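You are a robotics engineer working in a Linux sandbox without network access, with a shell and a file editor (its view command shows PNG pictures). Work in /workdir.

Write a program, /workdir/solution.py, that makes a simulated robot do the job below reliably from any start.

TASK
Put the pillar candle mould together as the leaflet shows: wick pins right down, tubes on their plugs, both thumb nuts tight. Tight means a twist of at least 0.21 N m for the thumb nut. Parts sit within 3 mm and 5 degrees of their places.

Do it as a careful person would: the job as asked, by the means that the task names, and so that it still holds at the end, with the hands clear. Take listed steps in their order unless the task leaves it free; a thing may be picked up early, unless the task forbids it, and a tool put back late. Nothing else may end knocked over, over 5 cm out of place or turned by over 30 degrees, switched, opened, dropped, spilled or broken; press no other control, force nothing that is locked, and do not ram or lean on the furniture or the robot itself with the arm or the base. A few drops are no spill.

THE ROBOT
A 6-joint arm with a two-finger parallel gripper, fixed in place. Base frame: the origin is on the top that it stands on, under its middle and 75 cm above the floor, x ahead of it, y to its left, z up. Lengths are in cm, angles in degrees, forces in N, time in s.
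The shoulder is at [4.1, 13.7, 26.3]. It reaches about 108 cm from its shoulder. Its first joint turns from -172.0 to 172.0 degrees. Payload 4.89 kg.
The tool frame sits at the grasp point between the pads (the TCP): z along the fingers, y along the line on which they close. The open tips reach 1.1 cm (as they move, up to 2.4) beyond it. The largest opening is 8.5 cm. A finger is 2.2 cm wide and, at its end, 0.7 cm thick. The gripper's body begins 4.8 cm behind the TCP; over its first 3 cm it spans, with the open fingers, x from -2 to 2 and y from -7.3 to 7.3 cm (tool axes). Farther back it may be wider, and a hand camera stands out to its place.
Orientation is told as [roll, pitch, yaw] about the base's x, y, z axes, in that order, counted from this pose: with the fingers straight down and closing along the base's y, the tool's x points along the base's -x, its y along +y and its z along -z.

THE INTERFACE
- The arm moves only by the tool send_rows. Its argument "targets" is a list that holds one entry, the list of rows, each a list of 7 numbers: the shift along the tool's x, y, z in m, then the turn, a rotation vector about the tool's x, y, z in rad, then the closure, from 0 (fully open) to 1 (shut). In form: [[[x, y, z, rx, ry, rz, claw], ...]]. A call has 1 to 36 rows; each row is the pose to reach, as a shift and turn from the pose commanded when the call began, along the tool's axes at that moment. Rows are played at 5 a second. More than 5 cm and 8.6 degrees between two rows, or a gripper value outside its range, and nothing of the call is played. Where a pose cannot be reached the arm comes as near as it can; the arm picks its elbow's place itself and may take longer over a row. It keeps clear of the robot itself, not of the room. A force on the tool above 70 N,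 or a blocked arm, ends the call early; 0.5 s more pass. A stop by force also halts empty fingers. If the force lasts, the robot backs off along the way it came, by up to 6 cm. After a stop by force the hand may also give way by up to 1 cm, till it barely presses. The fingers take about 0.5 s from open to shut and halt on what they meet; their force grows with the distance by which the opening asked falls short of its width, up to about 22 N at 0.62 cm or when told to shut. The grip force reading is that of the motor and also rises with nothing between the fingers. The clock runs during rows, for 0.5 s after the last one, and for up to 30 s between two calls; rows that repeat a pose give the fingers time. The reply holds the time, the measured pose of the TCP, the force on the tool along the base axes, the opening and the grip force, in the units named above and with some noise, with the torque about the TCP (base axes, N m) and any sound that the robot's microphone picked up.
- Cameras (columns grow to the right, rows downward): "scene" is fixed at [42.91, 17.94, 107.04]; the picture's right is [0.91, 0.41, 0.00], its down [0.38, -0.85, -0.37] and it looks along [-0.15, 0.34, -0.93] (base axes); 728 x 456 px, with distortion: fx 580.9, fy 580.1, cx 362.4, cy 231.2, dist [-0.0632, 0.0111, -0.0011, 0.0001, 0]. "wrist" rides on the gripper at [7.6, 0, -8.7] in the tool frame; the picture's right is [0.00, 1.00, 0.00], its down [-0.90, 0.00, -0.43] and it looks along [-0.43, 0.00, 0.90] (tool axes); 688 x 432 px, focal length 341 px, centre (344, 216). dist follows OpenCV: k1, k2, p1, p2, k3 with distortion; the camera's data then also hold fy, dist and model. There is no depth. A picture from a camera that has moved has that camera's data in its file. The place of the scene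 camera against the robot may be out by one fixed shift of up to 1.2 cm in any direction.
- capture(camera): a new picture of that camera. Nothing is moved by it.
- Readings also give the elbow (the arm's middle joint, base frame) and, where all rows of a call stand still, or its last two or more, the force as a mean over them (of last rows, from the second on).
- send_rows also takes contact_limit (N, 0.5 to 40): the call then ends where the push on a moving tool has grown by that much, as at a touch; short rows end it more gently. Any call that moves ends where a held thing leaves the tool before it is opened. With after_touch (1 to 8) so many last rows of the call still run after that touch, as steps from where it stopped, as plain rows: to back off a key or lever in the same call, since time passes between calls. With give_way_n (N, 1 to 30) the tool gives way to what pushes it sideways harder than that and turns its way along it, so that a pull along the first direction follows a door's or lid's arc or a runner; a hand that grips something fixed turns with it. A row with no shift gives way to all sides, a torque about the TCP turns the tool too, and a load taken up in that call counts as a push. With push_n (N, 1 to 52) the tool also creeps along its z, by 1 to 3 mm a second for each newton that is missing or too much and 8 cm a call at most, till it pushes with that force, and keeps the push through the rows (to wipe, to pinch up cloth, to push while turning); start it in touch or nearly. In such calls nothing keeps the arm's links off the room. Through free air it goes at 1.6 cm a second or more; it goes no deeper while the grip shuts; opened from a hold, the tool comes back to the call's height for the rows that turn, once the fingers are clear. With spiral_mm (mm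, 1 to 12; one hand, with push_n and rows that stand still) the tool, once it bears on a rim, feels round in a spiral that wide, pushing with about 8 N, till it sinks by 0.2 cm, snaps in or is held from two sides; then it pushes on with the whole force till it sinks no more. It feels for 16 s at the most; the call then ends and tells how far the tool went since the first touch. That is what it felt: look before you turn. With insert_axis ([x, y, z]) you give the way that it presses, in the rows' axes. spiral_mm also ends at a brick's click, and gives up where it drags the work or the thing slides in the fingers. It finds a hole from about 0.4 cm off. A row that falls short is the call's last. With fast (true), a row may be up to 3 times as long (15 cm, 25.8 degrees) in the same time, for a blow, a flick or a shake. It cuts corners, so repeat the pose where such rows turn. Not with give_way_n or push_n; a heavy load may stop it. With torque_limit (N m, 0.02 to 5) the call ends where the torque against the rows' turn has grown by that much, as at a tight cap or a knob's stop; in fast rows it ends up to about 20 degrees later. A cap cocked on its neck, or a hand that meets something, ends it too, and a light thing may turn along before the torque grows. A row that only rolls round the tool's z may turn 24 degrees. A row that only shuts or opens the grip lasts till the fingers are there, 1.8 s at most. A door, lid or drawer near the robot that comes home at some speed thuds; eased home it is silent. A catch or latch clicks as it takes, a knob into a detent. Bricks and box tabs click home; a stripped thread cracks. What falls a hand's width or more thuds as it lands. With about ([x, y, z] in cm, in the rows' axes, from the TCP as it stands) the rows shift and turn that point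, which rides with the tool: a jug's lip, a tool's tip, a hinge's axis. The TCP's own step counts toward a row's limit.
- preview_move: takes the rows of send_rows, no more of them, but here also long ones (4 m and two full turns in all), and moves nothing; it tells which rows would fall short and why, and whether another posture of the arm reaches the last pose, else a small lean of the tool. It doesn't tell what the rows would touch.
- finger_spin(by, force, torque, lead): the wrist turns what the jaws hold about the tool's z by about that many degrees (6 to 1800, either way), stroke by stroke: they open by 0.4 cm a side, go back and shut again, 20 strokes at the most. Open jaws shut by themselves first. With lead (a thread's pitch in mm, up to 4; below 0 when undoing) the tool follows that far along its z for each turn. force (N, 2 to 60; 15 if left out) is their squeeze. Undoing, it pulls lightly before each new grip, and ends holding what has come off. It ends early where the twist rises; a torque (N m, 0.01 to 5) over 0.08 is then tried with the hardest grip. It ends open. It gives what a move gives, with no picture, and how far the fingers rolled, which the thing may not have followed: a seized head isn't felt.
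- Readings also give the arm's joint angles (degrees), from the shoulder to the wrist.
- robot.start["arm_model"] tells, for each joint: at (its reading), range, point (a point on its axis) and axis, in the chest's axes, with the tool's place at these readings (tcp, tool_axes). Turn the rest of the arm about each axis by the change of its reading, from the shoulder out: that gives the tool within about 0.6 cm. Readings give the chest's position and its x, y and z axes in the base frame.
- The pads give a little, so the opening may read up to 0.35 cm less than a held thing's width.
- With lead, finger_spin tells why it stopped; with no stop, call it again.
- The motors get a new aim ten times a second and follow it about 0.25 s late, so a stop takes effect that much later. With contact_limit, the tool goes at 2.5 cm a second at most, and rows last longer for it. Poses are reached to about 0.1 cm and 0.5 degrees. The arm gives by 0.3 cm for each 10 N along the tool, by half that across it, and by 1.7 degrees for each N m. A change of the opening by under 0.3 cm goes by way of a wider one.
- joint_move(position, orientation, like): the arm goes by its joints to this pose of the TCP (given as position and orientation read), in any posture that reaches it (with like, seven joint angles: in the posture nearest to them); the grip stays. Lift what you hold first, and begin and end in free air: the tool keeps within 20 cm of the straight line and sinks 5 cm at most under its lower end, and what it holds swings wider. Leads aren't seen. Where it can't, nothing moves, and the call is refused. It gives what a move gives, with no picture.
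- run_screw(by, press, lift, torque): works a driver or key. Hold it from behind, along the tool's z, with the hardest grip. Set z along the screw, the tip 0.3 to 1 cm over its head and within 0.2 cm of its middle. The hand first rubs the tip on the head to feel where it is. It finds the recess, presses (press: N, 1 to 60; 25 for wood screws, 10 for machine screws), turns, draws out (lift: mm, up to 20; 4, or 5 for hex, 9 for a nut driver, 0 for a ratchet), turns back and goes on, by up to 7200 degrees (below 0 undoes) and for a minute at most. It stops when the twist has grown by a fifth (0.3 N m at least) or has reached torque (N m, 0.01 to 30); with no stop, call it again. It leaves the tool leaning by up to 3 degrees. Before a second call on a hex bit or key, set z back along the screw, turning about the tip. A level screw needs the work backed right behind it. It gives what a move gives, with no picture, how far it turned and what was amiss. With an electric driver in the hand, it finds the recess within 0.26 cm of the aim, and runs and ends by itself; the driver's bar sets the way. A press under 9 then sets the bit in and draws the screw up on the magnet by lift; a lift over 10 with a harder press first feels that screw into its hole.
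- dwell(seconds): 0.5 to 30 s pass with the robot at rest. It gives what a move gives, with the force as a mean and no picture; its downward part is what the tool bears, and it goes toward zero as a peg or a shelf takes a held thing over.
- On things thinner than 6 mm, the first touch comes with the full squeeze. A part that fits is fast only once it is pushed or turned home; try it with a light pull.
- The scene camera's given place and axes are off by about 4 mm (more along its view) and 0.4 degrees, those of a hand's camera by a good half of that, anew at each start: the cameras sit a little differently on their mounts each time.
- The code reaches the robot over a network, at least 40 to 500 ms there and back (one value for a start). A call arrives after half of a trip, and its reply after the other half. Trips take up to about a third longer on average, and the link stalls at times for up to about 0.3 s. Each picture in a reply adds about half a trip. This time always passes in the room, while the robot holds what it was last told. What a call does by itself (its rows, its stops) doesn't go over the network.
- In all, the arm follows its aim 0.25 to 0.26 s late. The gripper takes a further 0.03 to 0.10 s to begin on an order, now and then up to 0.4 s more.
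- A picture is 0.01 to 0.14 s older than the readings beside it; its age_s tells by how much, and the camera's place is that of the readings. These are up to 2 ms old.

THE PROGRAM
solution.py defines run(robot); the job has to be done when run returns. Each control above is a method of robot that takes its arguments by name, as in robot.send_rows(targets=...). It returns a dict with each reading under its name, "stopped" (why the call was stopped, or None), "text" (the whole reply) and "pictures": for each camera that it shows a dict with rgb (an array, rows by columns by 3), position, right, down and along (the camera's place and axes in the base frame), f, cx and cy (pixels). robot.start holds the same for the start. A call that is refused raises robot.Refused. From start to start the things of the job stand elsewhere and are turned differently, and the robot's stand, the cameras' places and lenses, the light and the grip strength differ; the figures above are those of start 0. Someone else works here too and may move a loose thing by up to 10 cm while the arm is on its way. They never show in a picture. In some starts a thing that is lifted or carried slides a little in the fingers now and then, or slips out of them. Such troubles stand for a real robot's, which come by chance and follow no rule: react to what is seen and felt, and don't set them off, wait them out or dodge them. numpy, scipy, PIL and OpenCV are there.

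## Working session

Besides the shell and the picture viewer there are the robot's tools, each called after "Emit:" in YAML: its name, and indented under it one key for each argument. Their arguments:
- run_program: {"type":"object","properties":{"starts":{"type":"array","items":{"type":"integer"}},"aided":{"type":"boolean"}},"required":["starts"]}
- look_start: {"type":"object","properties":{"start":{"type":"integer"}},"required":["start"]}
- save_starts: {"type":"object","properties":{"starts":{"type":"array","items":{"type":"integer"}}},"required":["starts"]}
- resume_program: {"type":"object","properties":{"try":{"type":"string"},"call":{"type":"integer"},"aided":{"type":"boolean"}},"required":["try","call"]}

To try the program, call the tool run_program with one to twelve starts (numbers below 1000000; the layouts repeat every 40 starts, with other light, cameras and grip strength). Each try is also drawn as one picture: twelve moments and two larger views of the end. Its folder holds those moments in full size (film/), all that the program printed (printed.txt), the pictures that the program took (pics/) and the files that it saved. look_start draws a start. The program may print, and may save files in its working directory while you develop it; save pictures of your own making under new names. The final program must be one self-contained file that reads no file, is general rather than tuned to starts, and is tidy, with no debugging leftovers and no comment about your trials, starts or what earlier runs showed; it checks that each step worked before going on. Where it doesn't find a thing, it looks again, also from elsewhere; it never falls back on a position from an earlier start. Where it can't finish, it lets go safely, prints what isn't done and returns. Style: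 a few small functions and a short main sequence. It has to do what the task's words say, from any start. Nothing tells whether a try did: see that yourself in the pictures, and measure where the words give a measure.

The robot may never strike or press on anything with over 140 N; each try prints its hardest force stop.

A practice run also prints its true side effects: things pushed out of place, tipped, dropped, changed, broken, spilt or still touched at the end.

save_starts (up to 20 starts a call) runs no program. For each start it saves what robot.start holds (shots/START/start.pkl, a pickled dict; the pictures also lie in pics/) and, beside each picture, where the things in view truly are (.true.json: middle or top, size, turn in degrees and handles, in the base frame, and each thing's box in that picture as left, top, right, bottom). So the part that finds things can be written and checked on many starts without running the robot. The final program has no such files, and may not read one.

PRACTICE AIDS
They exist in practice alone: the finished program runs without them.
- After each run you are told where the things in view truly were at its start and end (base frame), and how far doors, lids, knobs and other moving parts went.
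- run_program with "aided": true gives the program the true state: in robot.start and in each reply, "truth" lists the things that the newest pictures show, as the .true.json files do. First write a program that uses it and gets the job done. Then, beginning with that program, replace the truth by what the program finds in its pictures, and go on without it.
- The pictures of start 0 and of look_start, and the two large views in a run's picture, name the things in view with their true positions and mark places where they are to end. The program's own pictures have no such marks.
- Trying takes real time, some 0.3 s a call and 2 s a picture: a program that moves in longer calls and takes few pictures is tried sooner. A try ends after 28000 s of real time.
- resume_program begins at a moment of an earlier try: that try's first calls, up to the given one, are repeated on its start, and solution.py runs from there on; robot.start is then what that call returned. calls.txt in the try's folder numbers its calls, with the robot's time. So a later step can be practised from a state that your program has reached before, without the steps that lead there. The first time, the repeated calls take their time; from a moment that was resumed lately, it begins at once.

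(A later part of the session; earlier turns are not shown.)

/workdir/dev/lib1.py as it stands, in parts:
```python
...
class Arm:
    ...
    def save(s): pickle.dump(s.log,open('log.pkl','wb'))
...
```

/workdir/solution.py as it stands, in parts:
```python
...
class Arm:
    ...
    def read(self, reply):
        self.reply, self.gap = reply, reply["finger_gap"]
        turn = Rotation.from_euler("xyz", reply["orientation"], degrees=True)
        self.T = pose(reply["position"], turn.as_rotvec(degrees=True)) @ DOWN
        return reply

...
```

View /workdir/v_tips050.png

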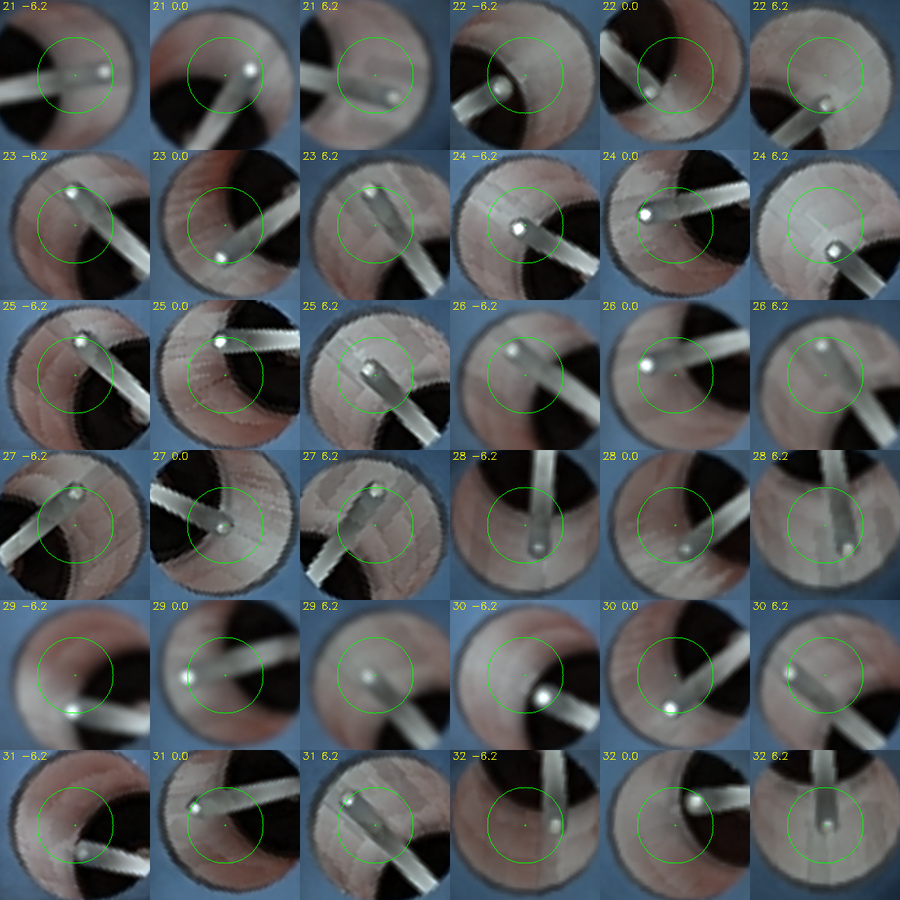

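View /workdir/v_drops050.png

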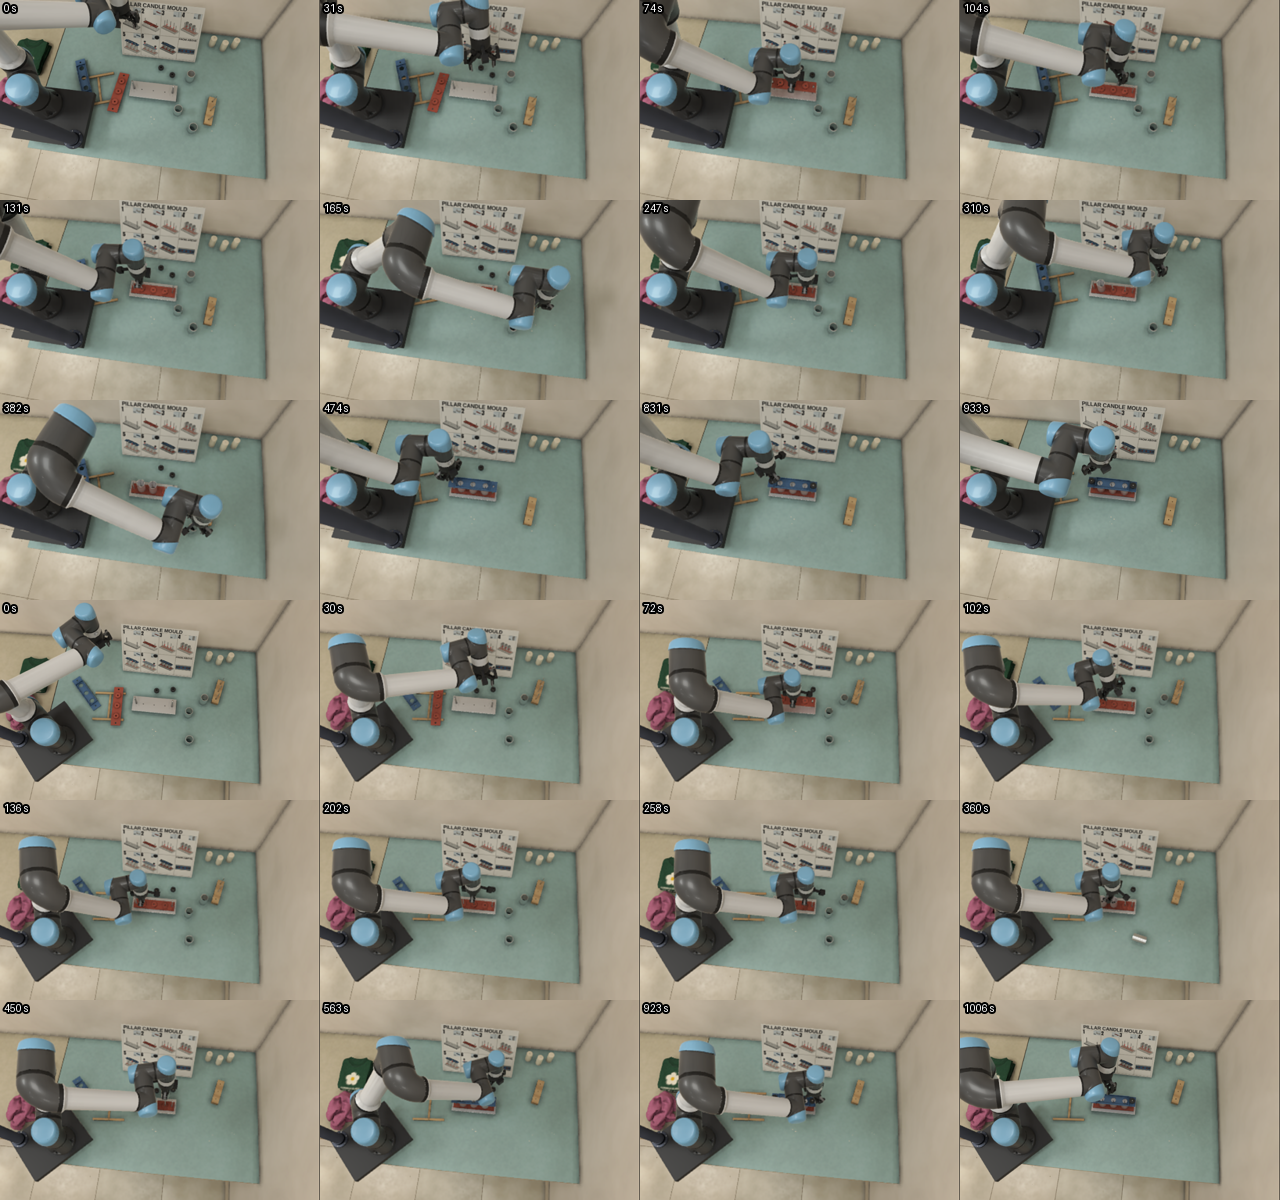

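Emit:
run_program:
  starts: [133,135,136,140,141,150,151,152,153,155,158,159]

```text
start 133: the program ran to its end; ended at 893 s after 341 calls; force stops 0; side effects: none; picture: runs/051_start133/film.png
truly, at the start (base frame, cm): red sealing pad middle [27.9, -25.5, 1.9], turned 2.0 degrees; blue pouring plate middle [27.6, -16.0, 1.9], turned 2.0 degrees; mould tube middle [5.5, -57.7, 3.8], turned 113.0 degrees; mould tube middle [28.8, -73.2, 3.8], turned -46.0 degrees; mould tube middle [45.7, -77.3, 3.8], turned -159.0 degrees; thumb nut middle [35.2, -51.7, 0.9], turned 26.0 degrees; thumb nut middle [35.1, -62.5, 0.9], turned -140.0 degrees; leaflet middle [52.3, -48.2, 13.3], turned -93.0 degrees; mould base middle [22.8, -49.6, 6.2], turned -90.0 degrees; plate rest middle [27.7, -20.7, 0.6], turned -88.0 degrees
truly, at the end (base frame, cm): red sealing pad middle [22.8, -49.5, 2.9], turned -90.0 degrees; blue pouring plate middle [22.8, -49.5, 10.9], turned -90.0 degrees; wick pin middle [22.6, -43.2, 6.1], turned -150.0 degrees; mould tube middle [22.8, -43.3, 6.5], turned 113.0 degrees; wick pin middle [22.7, -49.3, 6.1], turned -106.0 degrees; mould tube middle [22.9, -49.5, 6.5], turned -60.0 degrees; wick pin middle [22.9, -55.9, 6.1], turned -105.0 degrees; mould tube middle [22.8, -55.7, 6.5], turned -173.0 degrees; thumb nut middle [22.9, -39.3, 11.6], turned 1.0 degrees; mould base middle [22.9, -49.5, 6.2], turned -90.0 degrees; leaflet middle [52.3, -48.2, 13.3], turned -93.0 degrees; plate rest middle [27.7, -20.7, 0.6], turned -88.0 degrees
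The mould is together and both thumb nuts are tight.

start 135: the program ran to its end; ended at 920 s after 365 calls; force stops 0; side effects: none; picture: runs/051_start135/film.png
truly, at the start (base frame, cm): red sealing pad middle [25.1, -29.5, 1.9], turned -7.0 degrees; blue pouring plate middle [30.1, -15.6, 1.6], turned -7.0 degrees; wick pin middle [14.0, -81.1, 6.1], turned -73.0 degrees; mould tube middle [16.3, -69.7, 3.8], turned 16.0 degrees; wick pin middle [18.8, -79.6, 6.1], turned -73.0 degrees; mould tube middle [31.1, -64.2, 3.8], turned 180.0 degrees; mould tube middle [38.9, -74.6, 3.8], turned -68.0 degrees; thumb nut middle [33.2, -39.6, 0.9], turned 94.0 degrees; thumb nut middle [37.8, -62.5, 0.9], turned -124.0 degrees; leaflet middle [53.2, -49.6, 13.3], turned -90.0 degrees; mould base middle [22.8, -49.6, 6.2], turned -90.0 degrees; plate rest middle [25.7, -24.8, 0.6], turned -97.0 degrees
truly, at the end (base frame, cm): red sealing pad middle [22.9, -49.3, 2.9], turned -90.0 degrees; blue pouring plate middle [22.9, -49.4, 10.9], turned 90.0 degrees; wick pin middle [22.9, -55.8, 6.1], turned -74.0 degrees; mould tube middle [22.8, -49.3, 6.5], turned 30.0 degrees; wick pin middle [22.7, -49.5, 6.1], turned -74.0 degrees; mould tube middle [22.8, -43.1, 6.5], turned 180.0 degrees; wick pin middle [22.8, -43.4, 6.1], turned -167.0 degrees; mould tube middle [22.9, -55.5, 6.5], turned -52.0 degrees; thumb nut middle [22.8, -39.1, 11.6], turned 89.0 degrees; mould base middle [22.8, -49.3, 6.2], turned -90.0 degrees; plate rest middle [25.6, -24.8, 0.6], turned -97.0 degrees; leaflet middle [53.2, -49.6, 13.3], turned -90.0 degrees; pin block middle [18.9, -79.6, 1.3], turned -72.0 degrees
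Trying again: the pin slid in the fingers.
The mould is together and both thumb nuts are tight.

start 136: the program ran to its end; ended at 899 s after 335 calls; force stops 0; side effects: none; picture: runs/051_start136/film.png
truly, at the start (base frame, cm): red sealing pad middle [32.0, -20.1, 1.9], turned -3.0 degrees; blue pouring plate middle [27.4, -8.5, 1.9], turned 11.0 degrees; wick pin middle [21.4, -77.1, 6.1], turned -78.0 degrees; mould tube middle [21.1, -59.6, 3.8], turned 148.0 degrees; wick pin middle [26.3, -76.1, 6.1], turned -78.0 degrees; mould tube middle [31.8, -61.9, 3.8], turned -91.0 degrees; wick pin middle [31.2, -75.1, 6.1], turned -78.0 degrees; mould tube middle [45.6, -66.5, 3.8], turned 79.0 degrees; thumb nut middle [39.6, -35.7, 0.9], turned -40.0 degrees; thumb nut middle [35.5, -51.2, 0.9], turned -88.0 degrees; leaflet middle [57.8, -37.1, 13.3], turned -89.0 degrees; mould base middle [27.8, -39.6, 6.2], turned -90.0 degrees; plate rest middle [28.3, -13.2, 0.6], turned -79.0 degrees
truly, at the end (base frame, cm): red sealing pad middle [27.8, -39.4, 2.9], turned -90.0 degrees; blue pouring plate middle [27.9, -39.3, 10.9], turned 90.0 degrees; wick pin middle [27.9, -45.8, 6.1], turned -75.0 degrees; mould tube middle [27.8, -33.1, 6.5], turned 147.0 degrees; wick pin middle [27.6, -39.6, 6.1], turned -74.0 degrees; mould tube middle [27.8, -39.5, 6.5], turned -76.0 degrees; wick pin middle [27.9, -33.4, 6.1], turned -31.0 degrees; mould tube middle [27.9, -45.6, 6.5], turned 94.0 degrees; thumb nut middle [27.8, -29.2, 11.6], turned -72.0 degrees; thumb nut middle [27.8, -49.6, 11.6], turned -147.0 degrees; mould base middle [27.8, -39.4, 6.2], turned -90.0 degrees; plate rest middle [28.3, -13.2, 0.6], turned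 -79.0 degrees; leaflet middle [57.8, -37.1, 13.3], turned -89.0 degrees
The mould is together and both thumb nuts are tight.

start 140: the program ran to its end; ended at 1137 s after 432 calls; force stops 0; side effects: none; picture: runs/051_start140/film.png
truly, at the start (base frame, cm): red sealing pad middle [41.0, 5.3, 1.9], turned -124.0 degrees; blue pouring plate middle [20.6, 13.6, 0.7], turned 2.0 degrees; wick pin middle [73.5, -41.5, 6.1], turned -35.0 degrees; mould tube middle [52.6, -29.9, 3.8], turned 113.0 degrees; wick pin middle [76.4, -37.5, 6.1], turned -35.0 degrees; mould tube middle [68.7, -30.9, 3.8], turned 104.0 degrees; wick pin middle [79.3, -33.4, 6.1], turned -35.0 degrees; mould tube middle [82.3, -20.9, 3.8], turned 158.0 degrees; thumb nut middle [57.3, -6.5, 0.9], turned -77.0 degrees; thumb nut middle [74.2, -24.1, 0.9], turned 126.0 degrees; leaflet middle [72.6, 9.1, 13.3], turned -46.0 degrees; plate rest middle [35.5, 8.1, 0.6], turned -45.0 degrees; mould base middle [51.2, -11.9, 6.2], turned -45.0 degrees
truly, at the end (base frame, cm): red sealing pad middle [51.0, -11.8, 2.9], turned -45.0 degrees; blue pouring plate middle [51.1, -11.7, 10.9], turned -45.0 degrees; wick pin middle [55.5, -16.2, 6.1], turned 151.0 degrees; mould tube middle [46.6, -7.5, 6.5], turned 114.0 degrees; wick pin middle [51.0, -12.0, 6.1], turned -31.0 degrees; mould tube middle [51.0, -11.8, 6.5], turned 120.0 degrees; wick pin middle [46.8, -7.6, 6.1], turned 15.0 degrees; mould tube middle [55.4, -16.2, 6.5], turned 174.0 degrees; thumb nut middle [43.8, -4.6, 11.6], turned -106.0 degrees; thumb nut middle [58.3, -19.0, 11.6], turned 65.0 degrees; mould base middle [51.0, -11.8, 6.2], turned -45.0 degrees; plate rest middle [35.4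, 8.1, 0.6], turned -45.0 degrees; leaflet middle [72.6, 9.1, 13.3], turned -46.0 degrees
Trying again: the arm did not get there (stopped in row 8: the held thing left the tool; the commanded pose is now the measured one).
Trying again: the arm did not get there (stopped in row 34: the held thing left the tool; the commanded pose is now the measured one).
The mould is together and both thumb nuts are tight.

start 141: the program ran to its end; ended at 1003 s after 412 calls; force stops 0; side effects: none; picture: runs/051_start141/film.png
truly, at the start (base frame, cm): red sealing pad middle [2.3, 36.2, 1.9], turned 115.0 degrees; wick pin middle [42.6, 76.2, 6.1], turned 83.0 degrees; mould tube middle [43.8, 57.8, 3.8], turned 115.0 degrees; wick pin middle [37.6, 76.8, 6.1], turned 83.0 degrees; mould tube middle [30.6, 66.9, 3.8], turned 64.0 degrees; wick pin middle [32.7, 77.5, 6.1], turned 83.0 degrees; mould tube middle [21.0, 86.2, 3.8], turned -53.0 degrees; thumb nut middle [5.8, 55.5, 0.9], turned -8.0 degrees; thumb nut middle [18.6, 67.0, 0.9], turned 144.0 degrees; mould base middle [19.0, 51.2, 6.2], turned 45.0 degrees; pin block middle [37.5, 76.8, 1.3], turned 82.0 degrees
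truly, at the end (base frame, cm): red sealing pad middle [19.0, 51.0, 2.9], turned 45.0 degrees; blue pouring plate middle [18.9, 51.0, 10.9], turned -135.0 degrees; wick pin middle [23.5, 55.6, 6.1], turned 90.0 degrees; mould tube middle [14.6, 46.7, 6.5], turned 128.0 degrees; wick pin middle [19.2, 51.0, 6.1], turned 90.0 degrees; mould tube middle [23.3, 55.5, 6.5], turned 101.0 degrees; wick pin middle [14.7, 46.8, 6.1], turned 135.0 degrees; mould tube middle [19.0, 51.0, 6.5], turned -59.0 degrees; thumb nut middle [11.8, 43.8, 11.6], turned -42.0 degrees; thumb nut middle [26.1, 58.3, 11.6], turned 84.0 degrees; mould base middle [18.9, 51.0, 6.2], turned 45.0 degrees; leaflet middle [-1.6, 71.0, 13.3], turned 47.0 degrees; plate rest middle [-2.0, 34.2, 0.6], turned 25.0 degrees
Trying again: the arm did not get there (stopped in row 12: the held thing left the tool; the commanded pose is now the measured one).
Trying again: the fingers met something on the way to the tube.
The mould is together and both thumb nuts are tight.

start 150: the program ran to its end; ended at 915 s after 324 calls; force stops 0; side effects: none; picture: runs/051_start150/film.png
truly, at the start (base frame, cm): red sealing pad middle [38.6, -7.8, 1.5], turned -86.0 degrees; blue pouring plate middle [31.7, 19.1, 1.5], turned -53.0 degrees; wick pin middle [32.0, -59.3, 6.1], turned -119.0 degrees; mould tube middle [17.7, -52.8, 3.8], turned -110.0 degrees; wick pin middle [36.4, -61.7, 6.1], turned -119.0 degrees; mould tube middle [16.5, -45.0, 3.8], turned -94.0 degrees; wick pin middle [40.8, -64.1, 6.1], turned -119.0 degrees; mould tube middle [31.6, -45.7, 3.8], turned 153.0 degrees; thumb nut middle [36.0, -36.1, 0.9], turned -96.0 degrees; thumb nut middle [38.9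, -49.4, 0.9], turned -103.0 degrees
truly, at the end (base frame, cm): red sealing pad middle [27.7, -24.3, 2.9], turned -89.0 degrees; blue pouring plate middle [27.7, -24.2, 10.9], turned -89.0 degrees; wick pin middle [27.6, -18.3, 6.1], turned -30.0 degrees; mould tube middle [27.8, -30.4, 6.5], turned -95.0 degrees; wick pin middle [27.5, -24.1, 6.1], turned -120.0 degrees; mould tube middle [27.7, -24.2, 6.5], turned -96.0 degrees; wick pin middle [27.9, -30.6, 6.1], turned -118.0 degrees; mould tube middle [27.7, -18.1, 6.6], turned 158.0 degrees; thumb nut middle [27.6, -14.1, 11.6], turned -97.0 degrees; thumb nut middle [27.8, -34.5, 11.6], turned -171.0 degrees; mould base middle [27.7, -24.3, 6.2], turned -89.0 degrees; leaflet middle [57.3, -29.5, 13.3], turned -92.0 degrees; plate rest middle [28.7, 5.3, 0.6], turned -80.0 degrees
The mould is together and both thumb nuts are tight.

start 151: the program ran to its end; ended at 953 s after 332 calls; force stops 0; side effects: none; picture: runs/051_start151/film.png
truly, at the start (base frame, cm): red sealing pad middle [40.2, -30.4, 1.5], turned -76.0 degrees; blue pouring plate middle [27.3, -1.8, 1.4], turned 52.0 degrees; wick pin middle [35.8, -77.1, 6.1], turned -89.0 degrees; mould tube middle [14.4, -64.6, 3.8], turned -124.0 degrees; wick pin middle [40.8, -77.0, 6.1], turned -89.0 degrees; mould tube middle [26.1, -65.3, 3.8], turned 150.0 degrees; wick pin middle [45.8, -77.0, 6.1], turned -89.0 degrees; mould tube middle [35.9, -66.1, 3.8], turned 25.0 degrees; thumb nut middle [39.6, -49.1, 0.9], turned -23.0 degrees; thumb nut middle [39.6, -54.7, 0.9], turned 35.0 degrees; mould base middle [27.8, -44.6, 6.2], turned -90.0 degrees; plate rest middle [31.2, -17.3, 0.6], turned -91.0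 degrees
truly, at the end (base frame, cm): red sealing pad middle [27.7, -44.4, 2.9], turned 90.0 degrees; blue pouring plate middle [27.8, -44.5, 10.9], turned 90.0 degrees; wick pin middle [27.8, -38.5, 6.1], turned -159.0 degrees; mould tube middle [27.8, -50.7, 6.5], turned -138.0 degrees; wick pin middle [27.4, -44.5, 6.1], turned -89.0 degrees; mould tube middle [27.7, -38.2, 6.5], turned 150.0 degrees; wick pin middle [27.7, -50.9, 6.1], turned -88.0 degrees; mould tube middle [27.7, -44.5, 6.5], turned 11.0 degrees; thumb nut middle [27.7, -34.3, 11.6], turned -44.0 degrees; thumb nut middle [27.7, -54.7, 11.6], turned -25.0 degrees; mould base middle [27.7, -44.5, 6.2], turned -90.0 degrees; plate rest middle [31.2, -17.3, 0.6], turned -91.0 degrees; leaflet middle [58.2, -44.6, 13.3], turned -90.0 degrees
The mould is together and both thumb nuts are tight.

start 152: the program ran to its end; ended at 918 s after 365 calls; force stops 0; side effects: none; picture: runs/051_start152/film.png
truly, at the start (base frame, cm): red sealing pad middle [22.7, -26.2, 1.9], turned 5.0 degrees; blue pouring plate middle [27.3, -13.7, 1.8], turned 29.0 degrees; wick pin middle [29.7, -83.9, 6.1], turned -73.0 degrees; mould tube middle [7.8, -56.0, 3.8], turned 7.0 degrees; wick pin middle [34.4, -82.4, 6.1], turned -73.0 degrees; mould tube middle [24.6, -74.0, 3.8], turned 5.0 degrees; wick pin middle [39.2, -80.9, 6.1], turned -73.0 degrees; mould tube middle [36.6, -65.7, 3.8], turned -81.0 degrees; thumb nut middle [34.0, -50.6, 0.9], turned -122.0 degrees; thumb nut middle [30.8, -62.2, 0.9], turned -9.0 degrees; mould base middle [22.8, -49.6, 6.2], turned -90.0 degrees; plate rest middle [22.3, -21.5, 0.6], turned -85.0 degrees
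truly, at the end (base frame, cm): red sealing pad middle [22.8, -49.5, 2.9], turned -90.0 degrees; blue pouring plate middle [22.8, -49.6, 10.9], turned -90.0 degrees; wick pin middle [22.8, -49.7, 6.1], turned -75.0 degrees; mould tube middle [22.8, -43.2, 6.5], turned -38.0 degrees; wick pin middle [22.6, -43.1, 6.1], turned -150.0 degrees; mould tube middle [22.8, -55.7, 6.5], turned -11.0 degrees; wick pin middle [22.8, -55.9, 6.1], turned -29.0 degrees; mould tube middle [22.8, -49.5, 6.5], turned -96.0 degrees; thumb nut middle [22.8, -39.3, 11.6], turned -144.0 degrees; thumb nut middle [22.8, -59.7, 11.6], turned -149.0 degrees; mould base middle [22.8, -49.5, 6.2], turned -90.0 degrees; plate rest middle [22.2, -21.4, 0.6], turned -85.0 degrees; leaflet middle [53.5, -50.6, 13.3], turned -90.0 degrees
Trying again: the pin slid in the fingers.
The mould is together and both thumb nuts are tight.

start 153: the program ran to its end; ended at 981 s after 332 calls; force stops 0; side effects: none; picture: runs/051_start153/film.png
truly, at the start (base frame, cm): red sealing pad middle [28.0, -30.7, 1.9], turned 3.0 degrees; blue pouring plate middle [41.1, -10.5, 0.7], turned 126.0 degrees; wick pin middle [23.7, -87.5, 6.1], turned -95.0 degrees; mould tube middle [25.9, -68.6, 3.8], turned 174.0 degrees; wick pin middle [28.7, -88.0, 6.1], turned -95.0 degrees; mould tube middle [27.5, -79.2, 3.8], turned -24.0 degrees; wick pin middle [33.7, -88.4, 6.1], turned -95.0 degrees; mould tube middle [36.7, -79.9, 3.8], turned 141.0 degrees; thumb nut middle [36.4, -58.9, 0.9], turned 177.0 degrees; thumb nut middle [32.0, -66.2, 0.9], turned -59.0 degrees; mould base middle [27.8, -49.6, 6.2], turned -90.0 degrees; plate rest middle [27.8, -25.9, 0.6],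 turned -87.0 degrees
truly, at the end (base frame, cm): red sealing pad middle [27.7, -49.5, 2.9], turned -90.0 degrees; blue pouring plate middle [27.7, -49.5, 10.9], turned 90.0 degrees; wick pin middle [27.5, -43.2, 6.1], turned -150.0 degrees; mould tube middle [27.7, -43.4, 6.6], turned 175.0 degrees; wick pin middle [27.5, -49.5, 6.1], turned -89.0 degrees; mould tube middle [27.7, -49.5, 6.5], turned -39.0 degrees; wick pin middle [27.9, -55.8, 6.1], turned -89.0 degrees; mould tube middle [27.8, -55.7, 6.5], turned 126.0 degrees; thumb nut middle [27.7, -39.3, 11.6], turned 178.0 degrees; thumb nut middle [27.8, -59.7, 11.6], turned -120.0 degrees; mould base middle [27.7, -49.5, 6.2], turned -90.0 degrees; plate rest middle [27.8, -26.1, 0.6], turned -88.0 degrees; leaflet middle [57.5, -51.4, 13.3], turned -89.0 degrees
The mould is together and both thumb nuts are tight.

start 155: the program ran to its end; ended at 1010 s after 349 calls; force stops 0; side effects: none; picture: runs/051_start155/film.png
truly, at the start (base frame, cm): red sealing pad middle [0.3, 31.6, 1.9], turned 121.0 degrees; blue pouring plate middle [-13.8, 32.0, 1.9], turned 99.0 degrees; wick pin middle [49.2, 78.2, 6.1], turned 75.0 degrees; mould tube middle [39.5, 42.8, 3.8], turned -5.0 degrees; wick pin middle [44.4, 79.5, 6.1], turned 75.0 degrees; mould tube middle [37.2, 65.7, 3.8], turned 103.0 degrees; wick pin middle [39.6, 80.8, 6.1], turned 75.0 degrees; mould tube middle [19.0, 72.4, 3.8], turned 2.0 degrees; thumb nut middle [22.9, 67.7, 0.9], turned 137.0 degrees; thumb nut middle [11.2, 60.3, 0.9], turned -15.0 degrees; mould base middle [19.0, 51.2, 6.2], turned 45.0 degrees
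truly, at the end (base frame, cm): red sealing pad middle [18.9, 51.1, 2.9], turned 45.0 degrees; blue pouring plate middle [18.8, 51.0, 10.9], turned 45.0 degrees; wick pin middle [23.5, 55.5, 6.1], turned 75.0 degrees; mould tube middle [18.9, 51.0, 6.5], turned 9.0 degrees; wick pin middle [18.7, 51.0, 6.1], turned 75.0 degrees; mould tube middle [23.4, 55.4, 6.5], turned 118.0 degrees; wick pin middle [14.5, 46.6, 6.1], turned -15.0 degrees; mould tube middle [14.6, 46.7, 6.5], turned 1.0 degrees; thumb nut middle [26.2, 58.2, 11.6], turned 77.0 degrees; thumb nut middle [11.7, 43.8, 11.6], turned -48.0 degrees; mould base middle [18.9, 51.0, 6.2], turned 45.0 degrees; plate rest middle [-3.8, 29.2, 0.6], turned 31.0 degrees; leaflet middle [-2.5, 72.7, 13.3], turned 45.0 degrees
The mould is together and both thumb nuts are tight.

start 158: the program ran to its end; ended at 1038 s after 366 calls; force stops 0; side effects: none; picture: runs/051_start158/film.png
truly, at the start (base frame, cm): red sealing pad middle [-0.9, 33.2, 1.9], turned 126.0 degrees; blue pouring plate middle [-19.2, 23.5, 0.7], turned 96.0 degrees; wick pin middle [40.9, 77.7, 6.1], turned 70.0 degrees; mould tube middle [39.2, 63.2, 3.8], turned 42.0 degrees; wick pin middle [36.2, 79.4, 6.1], turned 70.0 degrees; mould tube middle [28.7, 72.2, 3.8], turned 167.0 degrees; wick pin middle [31.5, 81.1, 6.1], turned 70.0 degrees; mould tube middle [21.8, 76.5, 3.8], turned -148.0 degrees; thumb nut middle [9.0, 68.1, 0.9], turned -49.0 degrees; thumb nut middle [16.6, 70.7, 0.9], turned 158.0 degrees; leaflet middle [-10.2, 70.6, 13.3], turned 43.0 degrees; plate rest middle [-4.7, 30.4, 0.6], turned 36.0 degrees; mould base middle [11.9, 51.2, 6.2], turned 45.0 degrees
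truly, at the end (base frame, cm): red sealing pad middle [11.9, 51.1, 2.9], turned 45.0 degrees; blue pouring plate middle [11.8, 51.2, 10.9], turned 45.0 degrees; wick pin middle [16.3, 55.7, 6.1], turned 75.0 degrees; mould tube middle [16.2, 55.5, 6.5], turned 57.0 degrees; wick pin middle [12.1, 51.0, 6.1], turned 76.0 degrees; mould tube middle [7.5, 46.7, 6.6], turned 167.0 degrees; wick pin middle [7.5, 46.5, 6.1], turned -15.0 degrees; mould tube middle [11.8, 51.1, 6.5], turned -133.0 degrees; thumb nut middle [4.7, 43.9, 11.6], turned -57.0 degrees; thumb nut middle [19.1, 58.3, 11.6], turned 89.0 degrees; mould base middle [11.9, 51.1, 6.2], turned 45.0 degrees; plate rest middle [-4.6, 30.5, 0.6], turned 36.0 degrees; leaflet middle [-10.2, 70.6, 13.3], turned 43.0 degrees
The mould is together and both thumb nuts are tight.

start 159: the program ran to its end; ended at 919 s after 351 calls; force stops 0; side effects: none; picture: runs/051_start159/film.png
truly, at the start (base frame, cm): red sealing pad middle [3.4, 34.9, 1.9], turned 139.0 degrees; blue pouring plate middle [-6.3, 29.6, 1.9], turned -36.0 degrees; wick pin middle [40.7, 81.8, 6.1], turned 75.0 degrees; mould tube middle [48.3, 59.2, 3.8], turned -97.0 degrees; wick pin middle [35.9, 83.1, 6.1], turned 75.0 degrees; mould tube middle [35.4, 54.9, 3.8], turned 57.0 degrees; wick pin middle [31.1, 84.4, 6.1], turned 75.0 degrees; mould tube middle [30.0, 69.3, 3.8], turned 13.0 degrees; thumb nut middle [19.4, 66.7, 0.9], turned -17.0 degrees; thumb nut middle [24.2, 72.3, 0.9], turned 62.0 degrees; mould base middle [19.0, 51.2, 6.2], turned 45.0 degrees; leaflet middle [-2.0, 73.4, 13.3], turned 44.0 degrees; pin block middle [35.8, 83.1, 1.3], turned 75.0 degrees; plate rest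 middle [0.3, 31.4, 0.6], turned 49.0 degrees
truly, at the end (base frame, cm): red sealing pad middle [18.9, 51.1, 2.9], turned -135.0 degrees; blue pouring plate middle [18.8, 51.0, 10.9], turned 45.0 degrees; wick pin middle [23.5, 55.4, 6.1], turned 75.0 degrees; mould tube middle [23.3, 55.3, 6.5], turned -82.0 degrees; wick pin middle [19.1, 51.0, 6.1], turned 75.0 degrees; mould tube middle [14.5, 46.6, 6.5], turned 56.0 degrees; wick pin middle [14.5, 46.6, 6.1], turned 120.0 degrees; mould tube middle [18.9, 51.0, 6.5], turned 29.0 degrees; thumb nut middle [11.7, 43.8, 11.6], turned -48.0 degrees; thumb nut middle [26.1, 58.2, 11.6], turned 11.0 degrees; mould base middle [18.9, 51.0, 6.2], turned 45.0 degrees; plate rest middle [0.4, 31.4, 0.6], turned 49.0 degrees; leaflet middle [-2.0, 73.4, 13.3], turned 44.0 degrees
Trying again: the pin slid in the fingers.
The mould is together and both thumb nuts are tight.
```

```bash
cd /workdir && python dev/t30.py 051 >/dev/null; python - <<'EOF'
from PIL import Image, ImageDraw
import glob
Image.open('/workdir/v_tips.png').resize((840,840),Image.LANCZOS).save('/workdir/v_tips051.png')
M=Image.new('RGB',(1500,630))
for r,n in enumerate((133,135)):
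    d=f'/workdir/runs/051_start{n}'
    fs=sorted(glob.glob(d+'/pics/*_wrist.png'))[-2:]
    ims=[Image.open(f).convert('RGB') for f in fs]+[Image.open(d+'/film.png').crop((640,600,1280,1000))]
    for c,im in enumerate(ims):
        im=im.resize((500,315),Image.LANCZOS); ImageDraw.Draw(im).text((4,4),str(n),fill='yellow'); M.paste(im,(c*500,r*315))
M.save('/workdir/v_nuts051.png')
a=[Image.open(f'/workdir/runs/051_start{n}/film.png').crop((0,0,1280,600)) for n in (140,141)]
M=Image.new('RGB',(1280,1200)); M.paste(a[0],(0,0)); M.paste(a[1],(0,600)); M.save('/workdir/v_drops051.png')
EOF
md5sum solution.py
```

```text
1730a555ea975ac6faeaebe6e3cbd3ed  solution.py
```

View /workdir/v_nuts051.png

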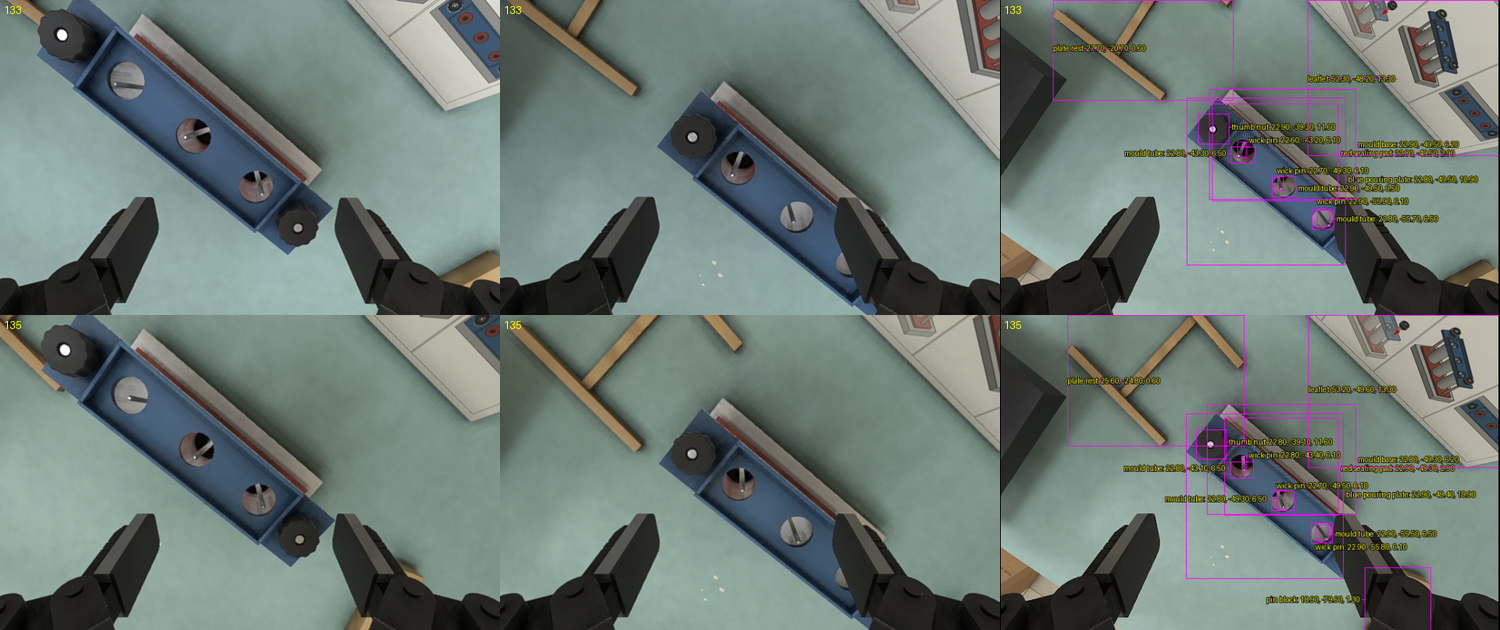

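View /workdir/v_drops051.png

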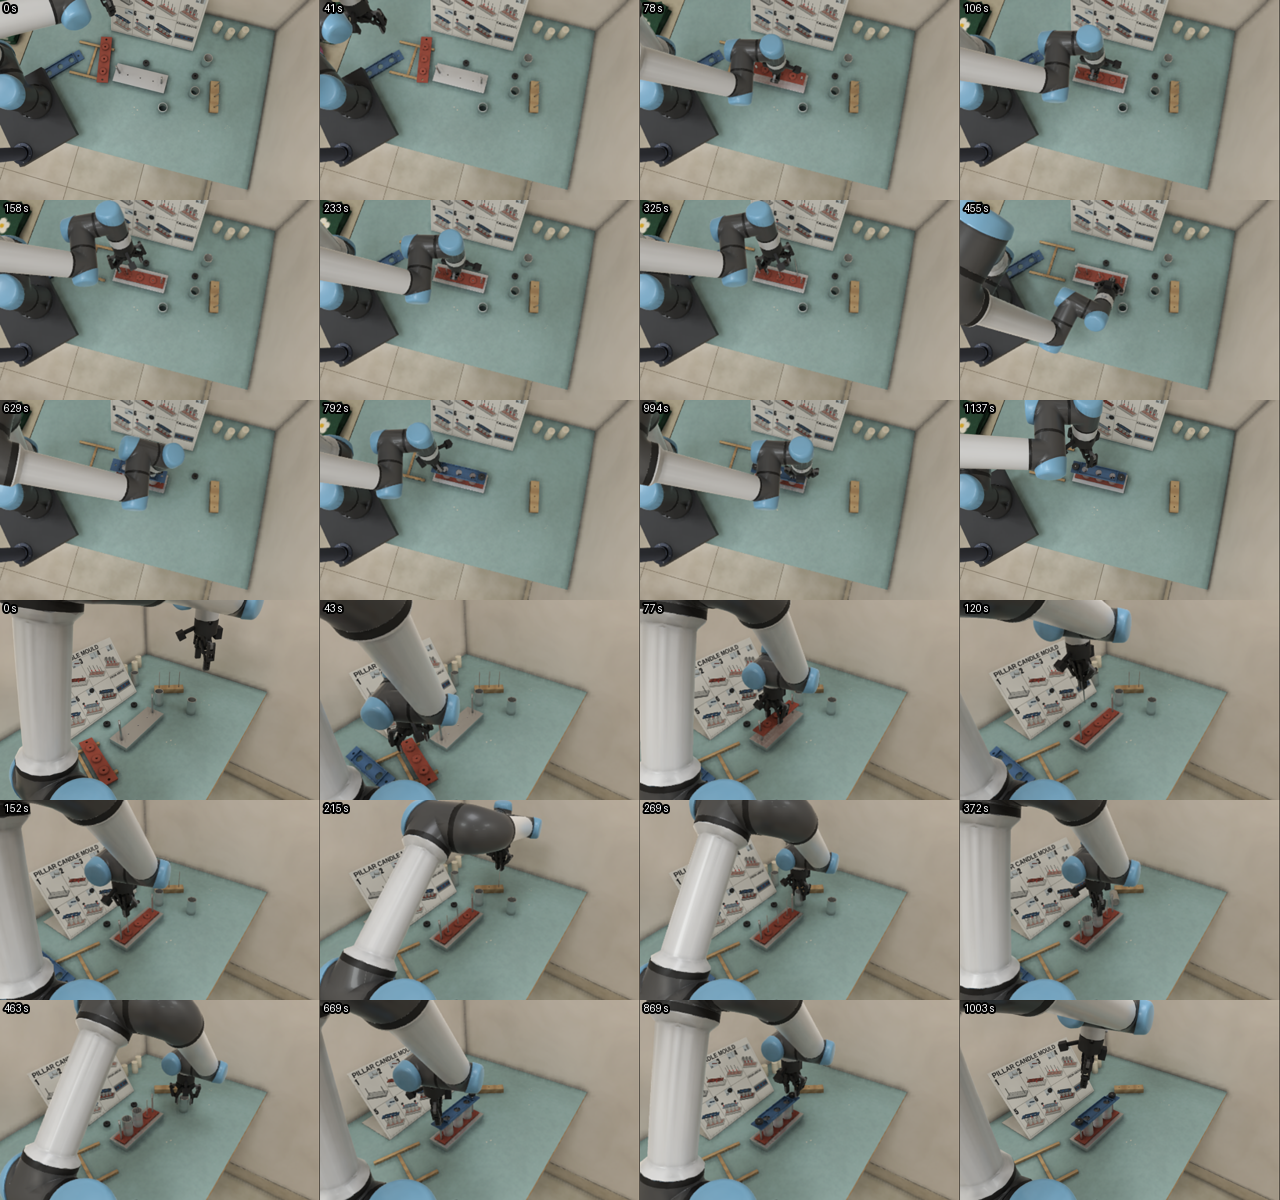

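View /workdir/v_tips051.png

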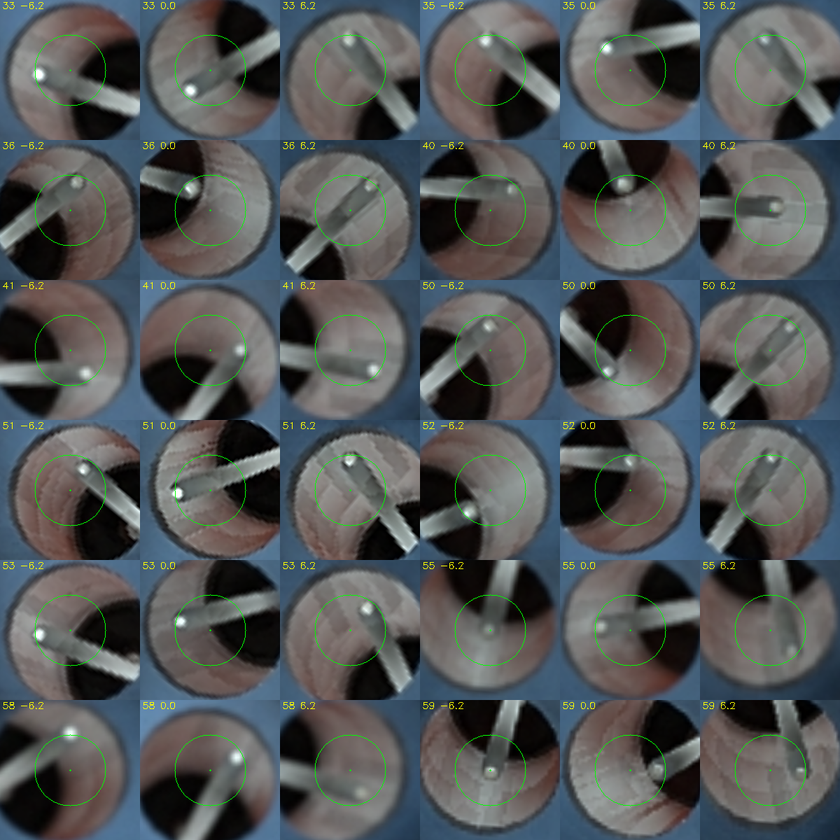

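```bash
cd /workdir && md5sum solution.py && python - <<'EOF'
import ast,re
s=open('solution.py').read(); t=ast.parse(s)
names=[n.name for n in ast.walk(t) if isinstance(n,(ast.FunctionDef,ast.ClassDef))]
names+=[x.id for n in t.body if isinstance(n,ast.Assign) for g in n.targets for x in ast.walk(g) if isinstance(x,ast.Name)]
names+=[a.asname or a.name for n in t.body if isinstance(n,(ast.Import,ast.ImportFrom)) for a in n.names]
print('unused:',[n for n in names if len(re.findall(r'\b'+n+r'\b',s))<2])
print('imports:',sorted({getattr(n,'module',None) or n.names[0].name for n in ast.walk(t) if isinstance(n,(ast.Import,ast.ImportFrom))}))
EOF
grep -n -E "print\(|open\(|truth|pickle|sleep" solution.py
```

```text
1730a555ea975ac6faeaebe6e3cbd3ed  solution.py
unused: []
imports: ['contextlib', 'copy', 'cv2', 'heapq', 'itertools', 'numpy', 'numpy.linalg', 'scipy', 'scipy.optimize', 'scipy.spatial.transform']
1391:            print(f"Trying again: {trouble}.")
1448:        print("The mould is together and both thumb nuts are tight.")
1451:        print(f"Stopped: {reason}. Parts not fitted: {left}. The thumb nuts are not tight.")
```

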